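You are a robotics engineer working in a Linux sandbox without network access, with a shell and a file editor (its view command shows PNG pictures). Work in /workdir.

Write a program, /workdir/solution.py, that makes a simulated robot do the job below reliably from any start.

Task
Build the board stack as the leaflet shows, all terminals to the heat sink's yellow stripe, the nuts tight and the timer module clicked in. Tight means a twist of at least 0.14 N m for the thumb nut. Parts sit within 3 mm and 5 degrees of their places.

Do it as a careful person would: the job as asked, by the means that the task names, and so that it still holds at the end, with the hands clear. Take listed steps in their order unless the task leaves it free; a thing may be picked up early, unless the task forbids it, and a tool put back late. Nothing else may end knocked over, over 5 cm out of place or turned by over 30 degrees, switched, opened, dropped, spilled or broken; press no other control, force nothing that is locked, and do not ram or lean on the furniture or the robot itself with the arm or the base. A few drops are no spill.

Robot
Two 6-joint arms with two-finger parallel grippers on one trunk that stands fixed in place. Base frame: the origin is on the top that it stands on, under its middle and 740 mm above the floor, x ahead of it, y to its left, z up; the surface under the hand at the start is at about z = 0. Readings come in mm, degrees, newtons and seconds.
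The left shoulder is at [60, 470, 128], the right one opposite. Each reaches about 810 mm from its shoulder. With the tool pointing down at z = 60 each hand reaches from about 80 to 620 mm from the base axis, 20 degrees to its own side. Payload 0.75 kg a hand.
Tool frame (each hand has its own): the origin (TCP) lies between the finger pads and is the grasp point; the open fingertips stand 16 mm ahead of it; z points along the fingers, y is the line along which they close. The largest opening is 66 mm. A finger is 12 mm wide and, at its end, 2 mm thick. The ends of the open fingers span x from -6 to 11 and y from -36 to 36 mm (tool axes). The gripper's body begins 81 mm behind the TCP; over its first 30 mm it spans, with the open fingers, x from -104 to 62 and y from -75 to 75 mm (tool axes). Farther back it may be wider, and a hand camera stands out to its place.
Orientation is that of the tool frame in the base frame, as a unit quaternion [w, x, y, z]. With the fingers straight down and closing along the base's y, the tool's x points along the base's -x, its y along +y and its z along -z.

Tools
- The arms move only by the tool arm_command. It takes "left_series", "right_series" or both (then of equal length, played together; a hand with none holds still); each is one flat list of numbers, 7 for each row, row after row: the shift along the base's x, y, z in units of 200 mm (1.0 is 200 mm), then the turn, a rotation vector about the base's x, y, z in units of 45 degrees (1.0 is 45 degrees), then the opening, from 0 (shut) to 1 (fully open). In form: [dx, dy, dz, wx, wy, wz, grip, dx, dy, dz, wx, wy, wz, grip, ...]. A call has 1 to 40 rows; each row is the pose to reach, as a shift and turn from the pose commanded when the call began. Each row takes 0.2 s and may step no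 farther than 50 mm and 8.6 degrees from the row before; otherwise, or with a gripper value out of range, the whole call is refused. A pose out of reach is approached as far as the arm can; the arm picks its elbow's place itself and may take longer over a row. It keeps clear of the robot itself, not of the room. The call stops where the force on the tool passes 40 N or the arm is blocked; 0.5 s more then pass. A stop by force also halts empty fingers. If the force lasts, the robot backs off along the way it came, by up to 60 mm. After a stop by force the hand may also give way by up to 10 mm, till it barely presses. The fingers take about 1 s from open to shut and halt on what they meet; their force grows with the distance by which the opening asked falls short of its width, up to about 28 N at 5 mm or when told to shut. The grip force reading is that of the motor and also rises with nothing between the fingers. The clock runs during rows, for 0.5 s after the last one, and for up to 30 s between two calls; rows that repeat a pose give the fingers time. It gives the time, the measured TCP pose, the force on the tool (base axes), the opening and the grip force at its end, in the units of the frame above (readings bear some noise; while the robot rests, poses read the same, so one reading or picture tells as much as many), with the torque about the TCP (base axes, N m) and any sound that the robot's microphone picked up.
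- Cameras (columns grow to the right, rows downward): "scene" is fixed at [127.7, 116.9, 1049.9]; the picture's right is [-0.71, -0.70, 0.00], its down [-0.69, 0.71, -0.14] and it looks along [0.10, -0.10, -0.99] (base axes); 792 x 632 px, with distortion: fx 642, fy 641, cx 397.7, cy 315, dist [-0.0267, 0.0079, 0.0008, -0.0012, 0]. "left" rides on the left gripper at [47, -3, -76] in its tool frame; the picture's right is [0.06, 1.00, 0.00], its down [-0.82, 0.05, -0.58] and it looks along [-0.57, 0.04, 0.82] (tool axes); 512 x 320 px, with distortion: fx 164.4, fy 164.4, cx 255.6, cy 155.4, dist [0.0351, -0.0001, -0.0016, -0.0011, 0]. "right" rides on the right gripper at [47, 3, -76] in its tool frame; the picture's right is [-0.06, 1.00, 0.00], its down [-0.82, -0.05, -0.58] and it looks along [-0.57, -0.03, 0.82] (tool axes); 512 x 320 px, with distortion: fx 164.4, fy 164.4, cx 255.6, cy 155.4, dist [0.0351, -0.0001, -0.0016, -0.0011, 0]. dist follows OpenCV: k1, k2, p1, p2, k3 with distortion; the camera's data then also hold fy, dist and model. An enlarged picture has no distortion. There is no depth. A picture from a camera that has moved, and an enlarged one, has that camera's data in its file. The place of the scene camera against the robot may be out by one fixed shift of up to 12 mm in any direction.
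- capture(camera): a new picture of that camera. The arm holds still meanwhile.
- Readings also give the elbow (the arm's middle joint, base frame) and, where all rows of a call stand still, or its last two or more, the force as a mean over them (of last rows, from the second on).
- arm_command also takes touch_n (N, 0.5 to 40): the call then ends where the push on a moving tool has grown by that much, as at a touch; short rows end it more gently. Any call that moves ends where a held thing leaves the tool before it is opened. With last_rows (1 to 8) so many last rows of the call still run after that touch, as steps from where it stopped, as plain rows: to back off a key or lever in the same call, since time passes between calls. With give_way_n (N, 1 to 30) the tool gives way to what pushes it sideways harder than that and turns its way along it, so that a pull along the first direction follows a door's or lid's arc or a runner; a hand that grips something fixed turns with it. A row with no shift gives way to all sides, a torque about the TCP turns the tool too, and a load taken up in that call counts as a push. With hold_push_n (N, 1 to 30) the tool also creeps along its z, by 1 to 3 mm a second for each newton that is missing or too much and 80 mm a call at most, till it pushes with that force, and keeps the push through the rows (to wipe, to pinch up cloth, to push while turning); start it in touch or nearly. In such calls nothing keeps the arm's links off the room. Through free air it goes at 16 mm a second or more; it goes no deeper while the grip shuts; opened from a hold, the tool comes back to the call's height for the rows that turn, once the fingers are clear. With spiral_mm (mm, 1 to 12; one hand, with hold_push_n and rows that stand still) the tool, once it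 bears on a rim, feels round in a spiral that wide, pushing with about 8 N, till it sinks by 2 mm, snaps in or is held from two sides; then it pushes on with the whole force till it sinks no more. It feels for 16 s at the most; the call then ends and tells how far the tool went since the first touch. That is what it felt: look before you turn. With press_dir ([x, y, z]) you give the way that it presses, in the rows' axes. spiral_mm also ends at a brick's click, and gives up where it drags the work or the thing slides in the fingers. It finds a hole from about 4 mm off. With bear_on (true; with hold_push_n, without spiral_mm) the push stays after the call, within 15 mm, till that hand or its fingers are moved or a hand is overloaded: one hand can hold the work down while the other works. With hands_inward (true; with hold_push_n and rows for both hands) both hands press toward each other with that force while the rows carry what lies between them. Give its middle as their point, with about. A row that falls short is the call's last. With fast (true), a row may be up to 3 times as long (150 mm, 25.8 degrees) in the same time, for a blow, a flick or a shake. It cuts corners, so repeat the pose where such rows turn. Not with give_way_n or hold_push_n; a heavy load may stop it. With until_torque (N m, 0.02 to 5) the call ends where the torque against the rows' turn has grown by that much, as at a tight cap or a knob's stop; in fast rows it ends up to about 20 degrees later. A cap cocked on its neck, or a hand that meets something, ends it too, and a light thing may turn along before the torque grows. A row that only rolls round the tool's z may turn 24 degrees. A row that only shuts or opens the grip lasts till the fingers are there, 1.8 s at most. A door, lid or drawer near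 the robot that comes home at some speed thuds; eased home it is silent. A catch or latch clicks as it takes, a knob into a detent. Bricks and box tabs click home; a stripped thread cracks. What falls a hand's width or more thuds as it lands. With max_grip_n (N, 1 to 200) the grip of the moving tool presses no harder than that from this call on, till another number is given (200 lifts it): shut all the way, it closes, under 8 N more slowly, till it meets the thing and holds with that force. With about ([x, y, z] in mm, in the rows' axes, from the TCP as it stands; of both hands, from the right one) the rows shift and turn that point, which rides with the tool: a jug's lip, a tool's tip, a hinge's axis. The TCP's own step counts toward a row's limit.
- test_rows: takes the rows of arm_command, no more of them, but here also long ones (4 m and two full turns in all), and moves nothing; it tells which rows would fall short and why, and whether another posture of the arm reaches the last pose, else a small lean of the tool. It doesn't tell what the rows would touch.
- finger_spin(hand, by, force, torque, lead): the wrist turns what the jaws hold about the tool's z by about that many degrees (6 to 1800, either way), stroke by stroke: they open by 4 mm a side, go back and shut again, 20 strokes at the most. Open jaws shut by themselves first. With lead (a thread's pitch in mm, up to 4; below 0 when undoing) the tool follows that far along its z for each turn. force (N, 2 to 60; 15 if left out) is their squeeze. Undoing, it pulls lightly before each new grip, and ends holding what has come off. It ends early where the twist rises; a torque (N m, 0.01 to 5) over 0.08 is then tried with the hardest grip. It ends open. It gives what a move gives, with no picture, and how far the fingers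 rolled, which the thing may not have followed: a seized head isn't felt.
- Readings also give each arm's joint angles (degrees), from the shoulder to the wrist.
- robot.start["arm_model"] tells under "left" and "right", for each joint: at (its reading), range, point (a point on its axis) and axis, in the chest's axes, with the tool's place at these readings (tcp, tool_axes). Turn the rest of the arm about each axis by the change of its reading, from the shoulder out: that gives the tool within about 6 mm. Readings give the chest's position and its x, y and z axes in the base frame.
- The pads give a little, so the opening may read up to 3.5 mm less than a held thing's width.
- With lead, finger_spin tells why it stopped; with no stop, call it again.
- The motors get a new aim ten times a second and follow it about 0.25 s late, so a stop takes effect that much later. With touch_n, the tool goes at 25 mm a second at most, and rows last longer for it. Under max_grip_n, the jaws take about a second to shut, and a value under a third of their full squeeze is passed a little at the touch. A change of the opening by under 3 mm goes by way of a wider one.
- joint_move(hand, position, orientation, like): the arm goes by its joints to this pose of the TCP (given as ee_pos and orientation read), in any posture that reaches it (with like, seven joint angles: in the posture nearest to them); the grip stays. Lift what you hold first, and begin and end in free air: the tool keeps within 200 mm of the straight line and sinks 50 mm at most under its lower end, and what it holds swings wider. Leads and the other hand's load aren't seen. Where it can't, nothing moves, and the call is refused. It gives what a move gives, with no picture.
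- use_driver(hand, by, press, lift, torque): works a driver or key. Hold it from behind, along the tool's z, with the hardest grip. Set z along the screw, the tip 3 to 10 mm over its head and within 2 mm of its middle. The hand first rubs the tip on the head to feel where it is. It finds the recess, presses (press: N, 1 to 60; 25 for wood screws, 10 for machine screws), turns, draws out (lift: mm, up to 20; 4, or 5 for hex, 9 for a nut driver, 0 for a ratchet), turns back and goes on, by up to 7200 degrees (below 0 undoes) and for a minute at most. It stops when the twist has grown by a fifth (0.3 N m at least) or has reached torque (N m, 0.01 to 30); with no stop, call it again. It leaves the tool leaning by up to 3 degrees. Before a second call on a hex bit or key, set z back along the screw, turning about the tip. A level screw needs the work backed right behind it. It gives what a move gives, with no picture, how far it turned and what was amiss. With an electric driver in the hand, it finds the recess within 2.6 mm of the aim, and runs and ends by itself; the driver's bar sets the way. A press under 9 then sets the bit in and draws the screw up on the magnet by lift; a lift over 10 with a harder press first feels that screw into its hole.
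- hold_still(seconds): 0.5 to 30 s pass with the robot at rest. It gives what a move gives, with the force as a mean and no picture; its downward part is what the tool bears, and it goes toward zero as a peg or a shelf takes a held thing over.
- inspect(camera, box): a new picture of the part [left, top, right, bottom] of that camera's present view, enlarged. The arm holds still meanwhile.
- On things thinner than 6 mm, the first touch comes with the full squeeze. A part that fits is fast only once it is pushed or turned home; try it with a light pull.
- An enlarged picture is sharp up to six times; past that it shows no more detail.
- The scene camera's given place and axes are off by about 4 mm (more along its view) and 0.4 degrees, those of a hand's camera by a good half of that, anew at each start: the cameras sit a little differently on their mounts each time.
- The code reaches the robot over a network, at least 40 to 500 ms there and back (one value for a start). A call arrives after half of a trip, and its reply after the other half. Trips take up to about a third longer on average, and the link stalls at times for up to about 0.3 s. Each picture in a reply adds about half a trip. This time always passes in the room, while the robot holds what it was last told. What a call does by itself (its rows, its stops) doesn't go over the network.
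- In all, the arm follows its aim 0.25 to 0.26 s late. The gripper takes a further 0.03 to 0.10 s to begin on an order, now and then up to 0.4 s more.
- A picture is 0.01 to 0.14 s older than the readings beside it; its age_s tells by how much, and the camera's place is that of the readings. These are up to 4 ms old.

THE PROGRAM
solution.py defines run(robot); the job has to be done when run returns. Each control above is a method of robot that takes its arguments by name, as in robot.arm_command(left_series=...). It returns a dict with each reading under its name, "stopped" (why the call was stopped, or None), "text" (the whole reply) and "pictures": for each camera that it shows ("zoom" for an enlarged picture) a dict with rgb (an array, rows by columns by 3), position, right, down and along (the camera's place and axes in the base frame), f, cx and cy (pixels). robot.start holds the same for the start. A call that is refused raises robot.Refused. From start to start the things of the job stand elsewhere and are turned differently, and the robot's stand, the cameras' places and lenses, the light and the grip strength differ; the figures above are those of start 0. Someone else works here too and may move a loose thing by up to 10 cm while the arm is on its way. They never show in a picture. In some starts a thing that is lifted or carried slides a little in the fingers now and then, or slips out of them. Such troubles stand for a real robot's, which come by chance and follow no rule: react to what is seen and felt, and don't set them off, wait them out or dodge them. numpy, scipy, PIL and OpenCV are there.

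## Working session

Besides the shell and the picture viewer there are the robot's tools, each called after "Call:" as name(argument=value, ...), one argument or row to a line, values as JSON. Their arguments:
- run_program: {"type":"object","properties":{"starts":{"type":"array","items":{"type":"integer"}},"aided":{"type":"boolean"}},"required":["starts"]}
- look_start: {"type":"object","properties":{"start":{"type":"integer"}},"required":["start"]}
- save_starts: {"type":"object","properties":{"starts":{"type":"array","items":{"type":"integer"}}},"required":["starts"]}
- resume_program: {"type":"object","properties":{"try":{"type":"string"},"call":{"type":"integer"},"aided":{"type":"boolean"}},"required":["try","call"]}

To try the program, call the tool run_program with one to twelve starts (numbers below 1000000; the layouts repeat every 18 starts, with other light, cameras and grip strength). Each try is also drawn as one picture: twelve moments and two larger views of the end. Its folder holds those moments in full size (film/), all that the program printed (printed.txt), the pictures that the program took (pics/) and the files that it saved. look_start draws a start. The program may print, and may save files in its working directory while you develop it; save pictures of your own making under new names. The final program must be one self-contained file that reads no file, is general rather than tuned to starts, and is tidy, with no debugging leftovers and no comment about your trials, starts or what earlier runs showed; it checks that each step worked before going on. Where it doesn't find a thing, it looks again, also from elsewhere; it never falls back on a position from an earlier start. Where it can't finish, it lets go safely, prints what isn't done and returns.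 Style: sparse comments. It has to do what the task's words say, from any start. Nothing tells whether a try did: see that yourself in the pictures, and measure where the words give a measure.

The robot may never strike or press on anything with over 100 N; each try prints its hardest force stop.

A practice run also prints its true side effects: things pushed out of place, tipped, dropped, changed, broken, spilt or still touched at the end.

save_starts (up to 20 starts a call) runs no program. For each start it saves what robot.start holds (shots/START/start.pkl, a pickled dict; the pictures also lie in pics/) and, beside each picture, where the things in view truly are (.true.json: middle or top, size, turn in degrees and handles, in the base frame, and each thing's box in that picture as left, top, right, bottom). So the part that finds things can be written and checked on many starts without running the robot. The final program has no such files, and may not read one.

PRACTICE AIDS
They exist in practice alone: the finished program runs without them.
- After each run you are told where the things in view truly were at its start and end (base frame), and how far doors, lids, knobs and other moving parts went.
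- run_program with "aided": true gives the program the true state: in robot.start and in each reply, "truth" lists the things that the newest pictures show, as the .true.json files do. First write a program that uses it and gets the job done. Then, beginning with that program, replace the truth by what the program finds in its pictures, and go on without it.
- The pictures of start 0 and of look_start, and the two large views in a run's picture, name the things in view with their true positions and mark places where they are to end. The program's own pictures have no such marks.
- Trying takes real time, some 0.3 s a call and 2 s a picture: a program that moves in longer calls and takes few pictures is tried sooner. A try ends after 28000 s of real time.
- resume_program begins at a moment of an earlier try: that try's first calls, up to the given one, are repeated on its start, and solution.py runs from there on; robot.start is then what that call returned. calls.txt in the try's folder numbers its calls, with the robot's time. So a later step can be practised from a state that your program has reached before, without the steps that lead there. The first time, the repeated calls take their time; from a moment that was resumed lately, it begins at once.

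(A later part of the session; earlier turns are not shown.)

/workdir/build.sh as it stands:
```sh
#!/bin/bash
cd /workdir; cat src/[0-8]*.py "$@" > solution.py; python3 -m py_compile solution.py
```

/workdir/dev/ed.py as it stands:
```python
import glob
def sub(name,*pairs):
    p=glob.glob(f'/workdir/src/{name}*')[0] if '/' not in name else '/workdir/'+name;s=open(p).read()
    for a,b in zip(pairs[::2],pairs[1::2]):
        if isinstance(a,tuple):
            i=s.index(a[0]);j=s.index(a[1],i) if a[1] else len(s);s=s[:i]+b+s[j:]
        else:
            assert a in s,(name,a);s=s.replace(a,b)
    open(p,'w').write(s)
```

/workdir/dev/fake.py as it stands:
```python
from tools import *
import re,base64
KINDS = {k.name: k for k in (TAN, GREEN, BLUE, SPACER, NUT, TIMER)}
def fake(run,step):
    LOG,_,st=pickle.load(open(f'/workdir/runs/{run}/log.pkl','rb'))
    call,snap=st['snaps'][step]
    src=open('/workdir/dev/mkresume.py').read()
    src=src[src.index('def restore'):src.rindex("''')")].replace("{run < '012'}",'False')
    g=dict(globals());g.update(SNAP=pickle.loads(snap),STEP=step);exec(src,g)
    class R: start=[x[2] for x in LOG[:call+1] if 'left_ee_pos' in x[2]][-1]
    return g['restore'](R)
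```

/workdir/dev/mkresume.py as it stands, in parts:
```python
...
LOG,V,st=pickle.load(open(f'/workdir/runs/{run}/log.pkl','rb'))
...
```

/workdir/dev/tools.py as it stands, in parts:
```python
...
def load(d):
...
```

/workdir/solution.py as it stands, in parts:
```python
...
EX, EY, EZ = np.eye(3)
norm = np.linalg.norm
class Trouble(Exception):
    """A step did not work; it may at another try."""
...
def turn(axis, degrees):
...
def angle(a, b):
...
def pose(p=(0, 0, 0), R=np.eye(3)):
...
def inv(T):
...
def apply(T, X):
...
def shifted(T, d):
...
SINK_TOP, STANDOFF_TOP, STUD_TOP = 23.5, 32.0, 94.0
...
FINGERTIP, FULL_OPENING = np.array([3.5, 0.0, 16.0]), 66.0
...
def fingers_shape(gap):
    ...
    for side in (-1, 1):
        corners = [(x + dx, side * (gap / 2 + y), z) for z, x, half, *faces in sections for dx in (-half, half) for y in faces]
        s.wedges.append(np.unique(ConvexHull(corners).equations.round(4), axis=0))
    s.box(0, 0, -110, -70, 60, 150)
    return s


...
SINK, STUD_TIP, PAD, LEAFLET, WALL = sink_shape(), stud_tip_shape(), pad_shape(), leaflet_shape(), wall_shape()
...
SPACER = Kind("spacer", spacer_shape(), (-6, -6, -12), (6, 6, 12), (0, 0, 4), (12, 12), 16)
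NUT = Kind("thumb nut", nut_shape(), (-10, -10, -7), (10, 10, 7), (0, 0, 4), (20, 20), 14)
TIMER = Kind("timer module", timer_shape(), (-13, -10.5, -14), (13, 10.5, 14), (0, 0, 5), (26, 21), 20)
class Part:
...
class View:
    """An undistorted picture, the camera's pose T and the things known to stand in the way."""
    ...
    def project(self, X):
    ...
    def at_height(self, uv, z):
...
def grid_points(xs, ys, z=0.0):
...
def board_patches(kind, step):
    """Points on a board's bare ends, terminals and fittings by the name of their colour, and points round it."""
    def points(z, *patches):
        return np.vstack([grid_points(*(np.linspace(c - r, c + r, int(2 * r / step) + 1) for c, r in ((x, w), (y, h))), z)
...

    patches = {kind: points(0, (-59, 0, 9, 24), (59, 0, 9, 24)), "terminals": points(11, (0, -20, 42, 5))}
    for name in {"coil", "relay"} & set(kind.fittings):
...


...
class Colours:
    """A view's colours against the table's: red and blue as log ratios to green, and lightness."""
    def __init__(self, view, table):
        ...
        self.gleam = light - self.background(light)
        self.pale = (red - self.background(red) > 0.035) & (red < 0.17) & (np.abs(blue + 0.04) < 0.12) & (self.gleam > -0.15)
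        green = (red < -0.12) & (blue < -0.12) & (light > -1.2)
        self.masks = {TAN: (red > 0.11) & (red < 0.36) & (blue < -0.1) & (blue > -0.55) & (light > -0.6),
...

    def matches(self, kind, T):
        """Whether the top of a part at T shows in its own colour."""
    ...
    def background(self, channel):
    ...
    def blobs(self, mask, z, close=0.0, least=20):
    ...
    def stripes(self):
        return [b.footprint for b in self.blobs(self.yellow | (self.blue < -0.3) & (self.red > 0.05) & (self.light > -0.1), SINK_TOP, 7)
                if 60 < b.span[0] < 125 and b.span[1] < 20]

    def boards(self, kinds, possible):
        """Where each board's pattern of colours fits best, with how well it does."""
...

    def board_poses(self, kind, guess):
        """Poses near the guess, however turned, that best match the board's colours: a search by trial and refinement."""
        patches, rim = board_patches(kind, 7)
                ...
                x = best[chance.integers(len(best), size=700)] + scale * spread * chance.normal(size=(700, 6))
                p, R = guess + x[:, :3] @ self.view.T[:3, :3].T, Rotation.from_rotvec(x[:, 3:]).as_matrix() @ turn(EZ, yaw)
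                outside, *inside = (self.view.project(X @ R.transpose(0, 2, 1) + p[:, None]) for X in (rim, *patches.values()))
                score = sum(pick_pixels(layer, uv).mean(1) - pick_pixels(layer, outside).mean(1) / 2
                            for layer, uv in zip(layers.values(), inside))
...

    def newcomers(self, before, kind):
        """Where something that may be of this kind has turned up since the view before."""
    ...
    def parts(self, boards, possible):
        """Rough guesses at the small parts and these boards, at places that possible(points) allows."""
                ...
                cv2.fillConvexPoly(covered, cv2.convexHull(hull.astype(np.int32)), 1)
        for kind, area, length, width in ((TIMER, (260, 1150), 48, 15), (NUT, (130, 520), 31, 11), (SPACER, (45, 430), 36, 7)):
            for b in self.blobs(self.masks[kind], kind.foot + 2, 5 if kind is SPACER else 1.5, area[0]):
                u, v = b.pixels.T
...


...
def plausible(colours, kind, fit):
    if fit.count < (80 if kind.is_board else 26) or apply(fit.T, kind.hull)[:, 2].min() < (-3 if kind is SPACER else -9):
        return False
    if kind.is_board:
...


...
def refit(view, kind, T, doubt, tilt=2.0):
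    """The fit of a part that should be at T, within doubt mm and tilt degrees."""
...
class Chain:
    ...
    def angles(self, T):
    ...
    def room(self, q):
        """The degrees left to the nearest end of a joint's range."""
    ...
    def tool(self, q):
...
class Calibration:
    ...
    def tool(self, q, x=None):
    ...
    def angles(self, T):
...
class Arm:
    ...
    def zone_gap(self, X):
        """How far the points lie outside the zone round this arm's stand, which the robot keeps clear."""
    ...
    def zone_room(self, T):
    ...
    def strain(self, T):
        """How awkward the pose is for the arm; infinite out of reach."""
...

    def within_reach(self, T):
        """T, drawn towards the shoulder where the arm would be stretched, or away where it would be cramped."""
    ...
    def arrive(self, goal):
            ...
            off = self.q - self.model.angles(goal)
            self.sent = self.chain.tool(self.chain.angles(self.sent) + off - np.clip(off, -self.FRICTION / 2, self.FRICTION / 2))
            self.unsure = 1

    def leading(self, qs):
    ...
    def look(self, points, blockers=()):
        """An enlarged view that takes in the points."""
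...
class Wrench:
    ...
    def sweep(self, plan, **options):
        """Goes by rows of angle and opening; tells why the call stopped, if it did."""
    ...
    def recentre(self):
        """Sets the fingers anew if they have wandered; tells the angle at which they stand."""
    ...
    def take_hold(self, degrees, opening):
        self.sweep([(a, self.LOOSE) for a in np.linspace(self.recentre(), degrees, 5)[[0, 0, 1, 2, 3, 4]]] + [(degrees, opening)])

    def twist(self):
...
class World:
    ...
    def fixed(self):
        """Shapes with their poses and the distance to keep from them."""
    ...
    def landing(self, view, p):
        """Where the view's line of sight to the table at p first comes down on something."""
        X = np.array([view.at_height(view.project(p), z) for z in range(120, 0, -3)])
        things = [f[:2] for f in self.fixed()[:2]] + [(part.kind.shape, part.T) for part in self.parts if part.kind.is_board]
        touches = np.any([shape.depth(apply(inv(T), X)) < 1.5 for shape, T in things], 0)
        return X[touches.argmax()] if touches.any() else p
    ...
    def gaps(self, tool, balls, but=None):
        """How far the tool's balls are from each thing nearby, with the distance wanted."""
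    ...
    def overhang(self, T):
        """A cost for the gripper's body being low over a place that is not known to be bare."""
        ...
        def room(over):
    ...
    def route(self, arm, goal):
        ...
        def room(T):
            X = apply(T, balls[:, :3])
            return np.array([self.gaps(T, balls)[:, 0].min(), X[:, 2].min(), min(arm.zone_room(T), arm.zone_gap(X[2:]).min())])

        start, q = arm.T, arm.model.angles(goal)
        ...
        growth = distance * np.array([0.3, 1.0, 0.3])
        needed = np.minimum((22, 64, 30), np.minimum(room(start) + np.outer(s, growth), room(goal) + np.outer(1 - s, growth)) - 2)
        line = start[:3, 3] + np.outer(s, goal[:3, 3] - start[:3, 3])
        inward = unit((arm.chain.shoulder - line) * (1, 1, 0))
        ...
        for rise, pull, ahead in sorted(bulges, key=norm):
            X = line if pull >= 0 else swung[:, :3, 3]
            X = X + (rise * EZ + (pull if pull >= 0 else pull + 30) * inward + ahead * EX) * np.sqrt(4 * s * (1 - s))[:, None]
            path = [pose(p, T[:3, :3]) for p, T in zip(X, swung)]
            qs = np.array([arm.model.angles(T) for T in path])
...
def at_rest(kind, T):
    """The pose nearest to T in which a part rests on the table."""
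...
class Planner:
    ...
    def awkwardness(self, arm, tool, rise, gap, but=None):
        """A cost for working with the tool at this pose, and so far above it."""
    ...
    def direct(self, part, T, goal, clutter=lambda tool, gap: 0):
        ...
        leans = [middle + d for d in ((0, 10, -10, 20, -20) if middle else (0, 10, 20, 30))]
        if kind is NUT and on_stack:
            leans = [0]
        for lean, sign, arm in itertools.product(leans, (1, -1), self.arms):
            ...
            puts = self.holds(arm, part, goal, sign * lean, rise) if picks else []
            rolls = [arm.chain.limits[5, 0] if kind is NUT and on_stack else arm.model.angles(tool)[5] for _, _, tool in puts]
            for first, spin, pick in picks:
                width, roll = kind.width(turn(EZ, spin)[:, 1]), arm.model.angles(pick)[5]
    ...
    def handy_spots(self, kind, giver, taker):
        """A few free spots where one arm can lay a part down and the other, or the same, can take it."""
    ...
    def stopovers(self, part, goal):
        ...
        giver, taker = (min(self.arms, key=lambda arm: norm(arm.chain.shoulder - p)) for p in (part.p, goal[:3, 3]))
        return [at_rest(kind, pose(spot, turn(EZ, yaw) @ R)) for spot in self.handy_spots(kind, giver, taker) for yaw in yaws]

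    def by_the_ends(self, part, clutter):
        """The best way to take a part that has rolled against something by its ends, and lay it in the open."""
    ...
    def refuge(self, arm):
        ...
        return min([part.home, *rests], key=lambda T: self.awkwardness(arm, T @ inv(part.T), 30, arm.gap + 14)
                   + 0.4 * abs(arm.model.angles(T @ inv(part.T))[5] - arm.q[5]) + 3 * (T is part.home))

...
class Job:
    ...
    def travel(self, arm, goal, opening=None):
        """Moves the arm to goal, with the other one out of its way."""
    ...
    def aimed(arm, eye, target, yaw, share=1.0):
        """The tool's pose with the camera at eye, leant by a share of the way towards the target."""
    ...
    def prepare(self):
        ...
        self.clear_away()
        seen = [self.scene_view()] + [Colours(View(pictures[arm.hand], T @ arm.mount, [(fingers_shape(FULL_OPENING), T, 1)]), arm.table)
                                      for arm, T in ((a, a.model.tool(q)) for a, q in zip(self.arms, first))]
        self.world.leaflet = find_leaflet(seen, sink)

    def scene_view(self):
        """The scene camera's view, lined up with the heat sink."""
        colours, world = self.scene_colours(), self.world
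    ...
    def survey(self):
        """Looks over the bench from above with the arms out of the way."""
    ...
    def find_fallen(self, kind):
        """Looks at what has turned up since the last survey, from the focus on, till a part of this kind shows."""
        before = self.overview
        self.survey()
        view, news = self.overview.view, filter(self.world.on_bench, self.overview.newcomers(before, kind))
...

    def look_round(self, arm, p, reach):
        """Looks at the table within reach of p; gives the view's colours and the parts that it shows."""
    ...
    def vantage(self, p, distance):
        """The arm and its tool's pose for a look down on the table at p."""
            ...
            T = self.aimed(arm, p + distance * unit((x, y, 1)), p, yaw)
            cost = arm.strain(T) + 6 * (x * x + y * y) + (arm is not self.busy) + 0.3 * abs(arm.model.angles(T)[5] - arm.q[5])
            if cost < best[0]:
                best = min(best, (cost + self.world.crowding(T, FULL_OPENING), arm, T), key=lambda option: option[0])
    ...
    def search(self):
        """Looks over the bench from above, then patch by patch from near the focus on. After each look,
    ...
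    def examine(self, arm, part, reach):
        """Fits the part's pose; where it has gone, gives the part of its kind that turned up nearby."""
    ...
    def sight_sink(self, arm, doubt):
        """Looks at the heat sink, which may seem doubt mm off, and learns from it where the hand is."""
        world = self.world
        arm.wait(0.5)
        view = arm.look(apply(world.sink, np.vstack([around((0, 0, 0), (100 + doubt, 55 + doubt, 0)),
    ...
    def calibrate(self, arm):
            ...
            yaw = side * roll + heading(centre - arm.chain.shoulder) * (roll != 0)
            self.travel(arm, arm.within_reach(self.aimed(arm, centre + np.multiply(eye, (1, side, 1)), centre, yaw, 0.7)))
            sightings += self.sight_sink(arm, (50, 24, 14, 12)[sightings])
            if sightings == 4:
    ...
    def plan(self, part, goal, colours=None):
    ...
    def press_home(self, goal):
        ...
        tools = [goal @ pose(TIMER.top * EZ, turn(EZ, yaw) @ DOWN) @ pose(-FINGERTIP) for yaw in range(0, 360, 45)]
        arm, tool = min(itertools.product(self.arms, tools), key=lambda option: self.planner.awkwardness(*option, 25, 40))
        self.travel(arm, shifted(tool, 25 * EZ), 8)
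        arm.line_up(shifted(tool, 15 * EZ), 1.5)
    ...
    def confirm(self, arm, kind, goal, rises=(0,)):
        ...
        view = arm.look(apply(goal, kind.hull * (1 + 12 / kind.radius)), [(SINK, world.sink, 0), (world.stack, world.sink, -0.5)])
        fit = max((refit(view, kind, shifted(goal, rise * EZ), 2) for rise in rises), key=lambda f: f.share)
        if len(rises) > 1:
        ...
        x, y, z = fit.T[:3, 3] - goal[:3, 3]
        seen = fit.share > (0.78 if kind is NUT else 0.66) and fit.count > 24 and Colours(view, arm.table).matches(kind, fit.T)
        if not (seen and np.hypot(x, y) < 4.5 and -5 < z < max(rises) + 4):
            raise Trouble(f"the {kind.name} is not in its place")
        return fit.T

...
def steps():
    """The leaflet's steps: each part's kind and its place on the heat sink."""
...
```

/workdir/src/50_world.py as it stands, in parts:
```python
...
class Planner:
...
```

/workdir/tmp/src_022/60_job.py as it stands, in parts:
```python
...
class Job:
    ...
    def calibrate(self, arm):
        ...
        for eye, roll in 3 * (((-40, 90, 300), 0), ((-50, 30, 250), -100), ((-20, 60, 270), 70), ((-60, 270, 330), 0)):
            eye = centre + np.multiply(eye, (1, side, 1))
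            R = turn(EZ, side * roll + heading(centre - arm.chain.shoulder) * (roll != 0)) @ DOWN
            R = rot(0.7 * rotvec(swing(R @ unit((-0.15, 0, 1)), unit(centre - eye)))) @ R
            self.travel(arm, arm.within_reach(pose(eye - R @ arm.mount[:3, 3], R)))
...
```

```bash
cd /workdir && cat > tmp/e3.py <<'EOF'
import sys; sys.path.insert(0,'dev')
from ed import sub
sub('25',
"        corners = [(x + dx, side * (gap / 2 + y), z) for z, x, half, *faces in sections for dx in (-half, half) for y in faces]\n",
"        corners = [(x + dx, side * (gap / 2 + y), z)\n                   for z, x, half, *faces in sections for dx in (-half, half) for y in faces]\n")
sub('35',
('    def points(z, *patches):','    patches = {kind: points'),
'''    def span(middle, half):
        return np.linspace(middle - half, middle + half, int(2 * half / step) + 1)

    def points(z, *patches):
        return np.vstack([grid_points(span(x, w), span(y, h), z) for x, y, w, h in patches])

''',
"        self.pale = (red - self.background(red) > 0.035) & (red < 0.17) & (np.abs(blue + 0.04) < 0.12) & (self.gleam > -0.15)\n",
"        warm = red - self.background(red) > 0.035\n        self.pale = warm & (red < 0.17) & (np.abs(blue + 0.04) < 0.12) & (self.gleam > -0.15)\n",
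('        return [b.footprint for b in self.blobs(self.yellow','    def boards'),
'''        yellowish = self.yellow | (self.blue < -0.3) & (self.red > 0.05) & (self.light > -0.1)
        return [b.footprint for b in self.blobs(yellowish, SINK_TOP, 7) if 60 < b.span[0] < 125 and b.span[1] < 20]

''',
'"""Poses near the guess, however turned, that best match the board\'s colours: a search by trial and refinement."""',
'"""Poses near the guess, however turned, that best match the board\'s colours, by a random search."""',
('                p, R = guess + x[:, :3]','                score = sum(pick_pixels'),
'''                p = guess + x[:, :3] @ self.view.T[:3, :3].T
                R = Rotation.from_rotvec(x[:, 3:]).as_matrix() @ turn(EZ, yaw)
                outside, *inside = (self.view.project(X @ R.transpose(0, 2, 1) + p[:, None])
                                    for X in (rim, *patches.values()))
''',
"        for kind, area, length, width in ((TIMER, (260, 1150), 48, 15), (NUT, (130, 520), 31, 11), (SPACER, (45, 430), 36, 7)):\n",
"        sizes = (TIMER, (260, 1150), 48, 15), (NUT, (130, 520), 31, 11), (SPACER, (45, 430), 36, 7)\n        for kind, area, length, width in sizes:\n",
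"    if fit.count < (80 if kind.is_board else 26) or apply(fit.T, kind.hull)[:, 2].min() < (-3 if kind is SPACER else -9):\n",
"    lowest = apply(fit.T, kind.hull)[:, 2].min()\n    if fit.count < (80 if kind.is_board else 26) or lowest < (-3 if kind is SPACER else -9):\n")
sub('45',
"            self.sent = self.chain.tool(self.chain.angles(self.sent) + off - np.clip(off, -self.FRICTION / 2, self.FRICTION / 2))\n            self.unsure = 1\n",
"            off -= np.clip(off, -self.FRICTION / 2, self.FRICTION / 2)\n            self.sent, self.unsure = self.chain.tool(self.chain.angles(self.sent) + off), 1\n",
"        self.sweep([(a, self.LOOSE) for a in np.linspace(self.recentre(), degrees, 5)[[0, 0, 1, 2, 3, 4]]] + [(degrees, opening)])\n",
"        now = self.recentre()\n        self.sweep([(a, self.LOOSE) for a in (now, *np.linspace(now, degrees, 5))] + [(degrees, opening)])\n")
sub('50',
"        things = [f[:2] for f in self.fixed()[:2]] + [(part.kind.shape, part.T) for part in self.parts if part.kind.is_board]\n",
"        things = [(SINK, self.sink), (self.stack, self.sink)]\n        things += [(part.kind.shape, part.T) for part in self.parts if part.kind.is_board]\n",
"            return np.array([self.gaps(T, balls)[:, 0].min(), X[:, 2].min(), min(arm.zone_room(T), arm.zone_gap(X[2:]).min())])\n",
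"            to_stand = min(arm.zone_room(T), arm.zone_gap(X[2:]).min())\n            return np.array([self.gaps(T, balls)[:, 0].min(), X[:, 2].min(), to_stand])\n",
"        needed = np.minimum((22, 64, 30), np.minimum(room(start) + np.outer(s, growth), room(goal) + np.outer(1 - s, growth)) - 2)\n",
"        needed = np.minimum(room(start) + np.outer(s, growth), room(goal) + np.outer(1 - s, growth))\n        needed = np.minimum(needed - 2, (22, 64, 30))\n",
('            X = line if pull >= 0','            path = [pose'),
'''            X, pull = (line, pull) if pull >= 0 else (swung[:, :3, 3], pull + 30)
            X = X + (rise * EZ + pull * inward + ahead * EX) * np.sqrt(4 * s * (1 - s))[:, None]
''',
"        return [at_rest(kind, pose(spot, turn(EZ, yaw) @ R)) for spot in self.handy_spots(kind, giver, taker) for yaw in yaws]\n",
"        return [at_rest(kind, pose(spot, turn(EZ, yaw) @ R))\n                for spot in self.handy_spots(kind, giver, taker) for yaw in yaws]\n",
"            rolls = [arm.chain.limits[5, 0] if kind is NUT and on_stack else arm.model.angles(tool)[5] for _, _, tool in puts]\n",
"            rolls = [arm.chain.limits[5, 0] if screwed else arm.model.angles(tool)[5] for _, _, tool in puts]\n",
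"        if kind is NUT and on_stack:\n","        screwed = kind is NUT and on_stack\n        if screwed:\n")
sub('60',
('        seen = [self.scene_view()] + [Colours','        self.world.leaflet = find_leaflet'),
'''        seen = [self.scene_view()]
        for arm, q in zip(self.arms, first):
            T = arm.model.tool(q)
            view = View(pictures[arm.hand], T @ arm.mount, [(fingers_shape(FULL_OPENING), T, 1)])
            seen.append(Colours(view, arm.table))
''',
('        before = self.overview\n','    def look_round'),
'''        world, before = self.world, self.overview
        self.survey()
        view, news = self.overview.view, filter(world.on_bench, self.overview.newcomers(before, kind))
        for p in sorted(news, key=lambda p: norm(p - self.focus))[:3]:
            p = view.at_height(view.project(p), world.landing(view, p)[2] + kind.foot + 2)
            for distance in (280, 360) if kind.is_board else (170, 220):
                with contextlib.suppress(Trouble):
                    arm, T = self.vantage(p, distance)
                    self.travel(arm, T, FULL_OPENING)
                    world.parts = [other for other in world.parts if other.kind is not kind or norm(other.p - p) > 18]
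                    world.parts.append(Part(kind, pose(p)))
                    self.examine(arm, world.parts[-1], 25)
                    self.last_try = None
                    return

''',
"            cost = arm.strain(T) + 6 * (x * x + y * y) + (arm is not self.busy) + 0.3 * abs(arm.model.angles(T)[5] - arm.q[5])\n",
"            cost = arm.strain(T) + 6 * (x * x + y * y) + (arm is not self.busy) + 0.3 * arm.roll_to(T)\n",
"            self.travel(arm, arm.within_reach(self.aimed(arm, centre + np.multiply(eye, (1, side, 1)), centre, yaw, 0.7)))\n",
"            eye = centre + np.multiply(eye, (1, side, 1))\n            self.travel(arm, arm.within_reach(self.aimed(arm, eye, centre, yaw, 0.7)))\n",
"        arm, tool = min(itertools.product(self.arms, tools), key=lambda option: self.planner.awkwardness(*option, 25, 40))\n",
"        arm, tool = min(itertools.product(self.arms, tools), key=lambda pair: self.planner.awkwardness(*pair, 25, 40))\n",
('''        world = self.world
        view = arm.look(apply(goal, kind.hull * (1 + 12''','        fit = max((refit(view, kind, shifted(goal'),
'''        blockers = [(SINK, self.world.sink, 0), (self.world.stack, self.world.sink, -0.5)]
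        view = arm.look(apply(goal, kind.hull * (1 + 12 / kind.radius)), blockers)
''',
('        seen = fit.share > (0.78','            raise Trouble(f"the {kind.name} is not in its place")'),
'''        seen = fit.share > (0.78 if kind is NUT else 0.66) and fit.count > 24
        near = np.hypot(x, y) < 4.5 and -5 < z < max(rises) + 4
        if not (seen and near and Colours(view, arm.table).matches(kind, fit.T)):
''')
sub('45','''    def within_reach(self, T):''','''    def roll_to(self, T):
        return abs(self.model.angles(T)[5] - self.q[5])

    def within_reach(self, T):''')
sub('50',"+ 0.4 * abs(arm.model.angles(T @ inv(part.T))[5] - arm.q[5]) + 3","+ 0.4 * arm.roll_to(T @ inv(part.T)) + 3")
EOF
python3 tmp/e3.py && ./build.sh && python3 dev/lint.py; python3 -m pyflakes solution.py 2>/dev/null; cat dev/sab.py; cat > tmp/t10.py <<'EOF'
import sys; sys.path.insert(0,'/workdir/dev')
from fake import *
j=fake('033_start67',6);LOG,V,st=load('033_start67')
p=Part(SPACER,[f for f in st['fits'] if f[0]==174][-1][2]);p.fitted=True
j.world.parts=[q for q in j.world.parts if norm(q.p-p.p)>20]+[p]
goal=j.world.sink@pose(list(steps())[6][1])
m=j.plan(p,goal,Colours(V[174],V[174].m['table']));print(m.arm.hand,m.cost,angle(m.pick[:3,2],-EZ),angle(m.put[:3,2],-EZ),j.world.overhang(m.pick),m.stopover)
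EOF
python3 tmp/t10.py
```

```text
unused globals ['run']
unused attrs ['__lt__']
unknown attrs ['FIRM', 'LIGHT', 'LOOSE', 'REACH']
long lines 0
_play, _approaches = Arm.play, Job.approaches
SAB = dict(rng=None, todo=None, armed=False)
def approaches(self, arm, tool, goal, entry):
    if SAB['rng'] is None:
        rng = SAB['rng'] = np.random.default_rng(int(abs(self.world.sink[0, 3]) * 1000))
        SAB['todo'] = {int(rng.choice([0, 5, 10])), int(rng.choice([1, 2, 3, 4])), int(rng.choice([6, 7, 8, 9])), int(rng.choice([11, 12, 13, 14])), 15}
    step = max(SNAPS)
    if step in SAB['todo']:
        SAB['todo'].discard(step); SAB['armed'] = True
    return _approaches(self, arm, tool, goal, entry)
def play(self, qs, opening=None, **options):
    if SAB['armed'] and self.held and options.get('fast'):
        SAB['armed'] = False
        k = int(SAB['rng'].uniform(0.1, 0.85) * len(qs))
        say('SABOTAGE', self.held.kind.name, k, len(qs))
        _play(self, qs, [0] * k + [min(self.gap + 8, 66)] * (len(qs) - k), **options)
        return self.grip(0)
    return _play(self, qs, opening, **options)
Arm.play, Job.approaches = play, approaches
right 14.716146842222269 45.348068406878966 45.00000000011461 7 False
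```

```bash
cd /workdir && cat >> tmp/t10.py <<'EOF'
for lean in (35,45,55,65,-35,-45,-55,-65):
    for a in j.arms:
        picks=[h for P in equivalent_poses(SPACER,p.T) for h in j.planner.holds(a,p,P,lean,30)]
        puts=j.planner.holds(a,p,goal,lean,41)
        print(lean,a.hand,[(round(h[0],1),round(a.strain(h[2]),1),j.world.overhang(h[2])) for h in picks],round(min([h[0] for h in puts],default=99),1))
EOF
python3 tmp/t10.py
```

```text
right 14.716146842222269 45.348068406878966 45.00000000011461 7 False
35 left [] 0.3
35 right [(np.float64(221.6), np.float64(0.7), 7)] 0.3
45 left [] 0.4
45 right [(np.float64(133.3), np.float64(0.1), 7), (np.float64(2.5), np.float64(2.5), 7)] 2.2
55 left [(np.float64(73.3), np.float64(1.1), 0)] 0.6
55 right [(np.float64(72.2), np.float64(0.0), 0), (np.float64(2.8), np.float64(2.8), 0)] 10.7
65 left [(np.float64(84.0), np.float64(0.0), 0)] 1.0
65 right [(np.float64(83.9), np.float64(0.0), 0), (np.float64(1.7), np.float64(1.7), 0)] 22.2
-35 left [] 0.3
-35 right [(np.float64(426.5), np.float64(0.7), 7)] 0.2
-45 left [] 0.4
-45 right [(np.float64(235.9), np.float64(0.1), 7), (np.float64(4.3), np.float64(2.5), 7)] 2.2
-55 left [(np.float64(145.8), np.float64(1.2), 0)] 0.6
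-55 right [(np.float64(144.7), np.float64(0.0), 0), (np.float64(2.8), np.float64(2.8), 0)] 10.8
-65 left [] 0.8
-65 right [(np.float64(104.1), np.float64(0.0), 0), (np.float64(1.7), np.float64(1.7), 0)] 14.5
```

```bash
cd /workdir && ./build.sh dev/hooks.py dev/exp1.py && cp -r src tmp/src_034
```

```text
(no output)
```

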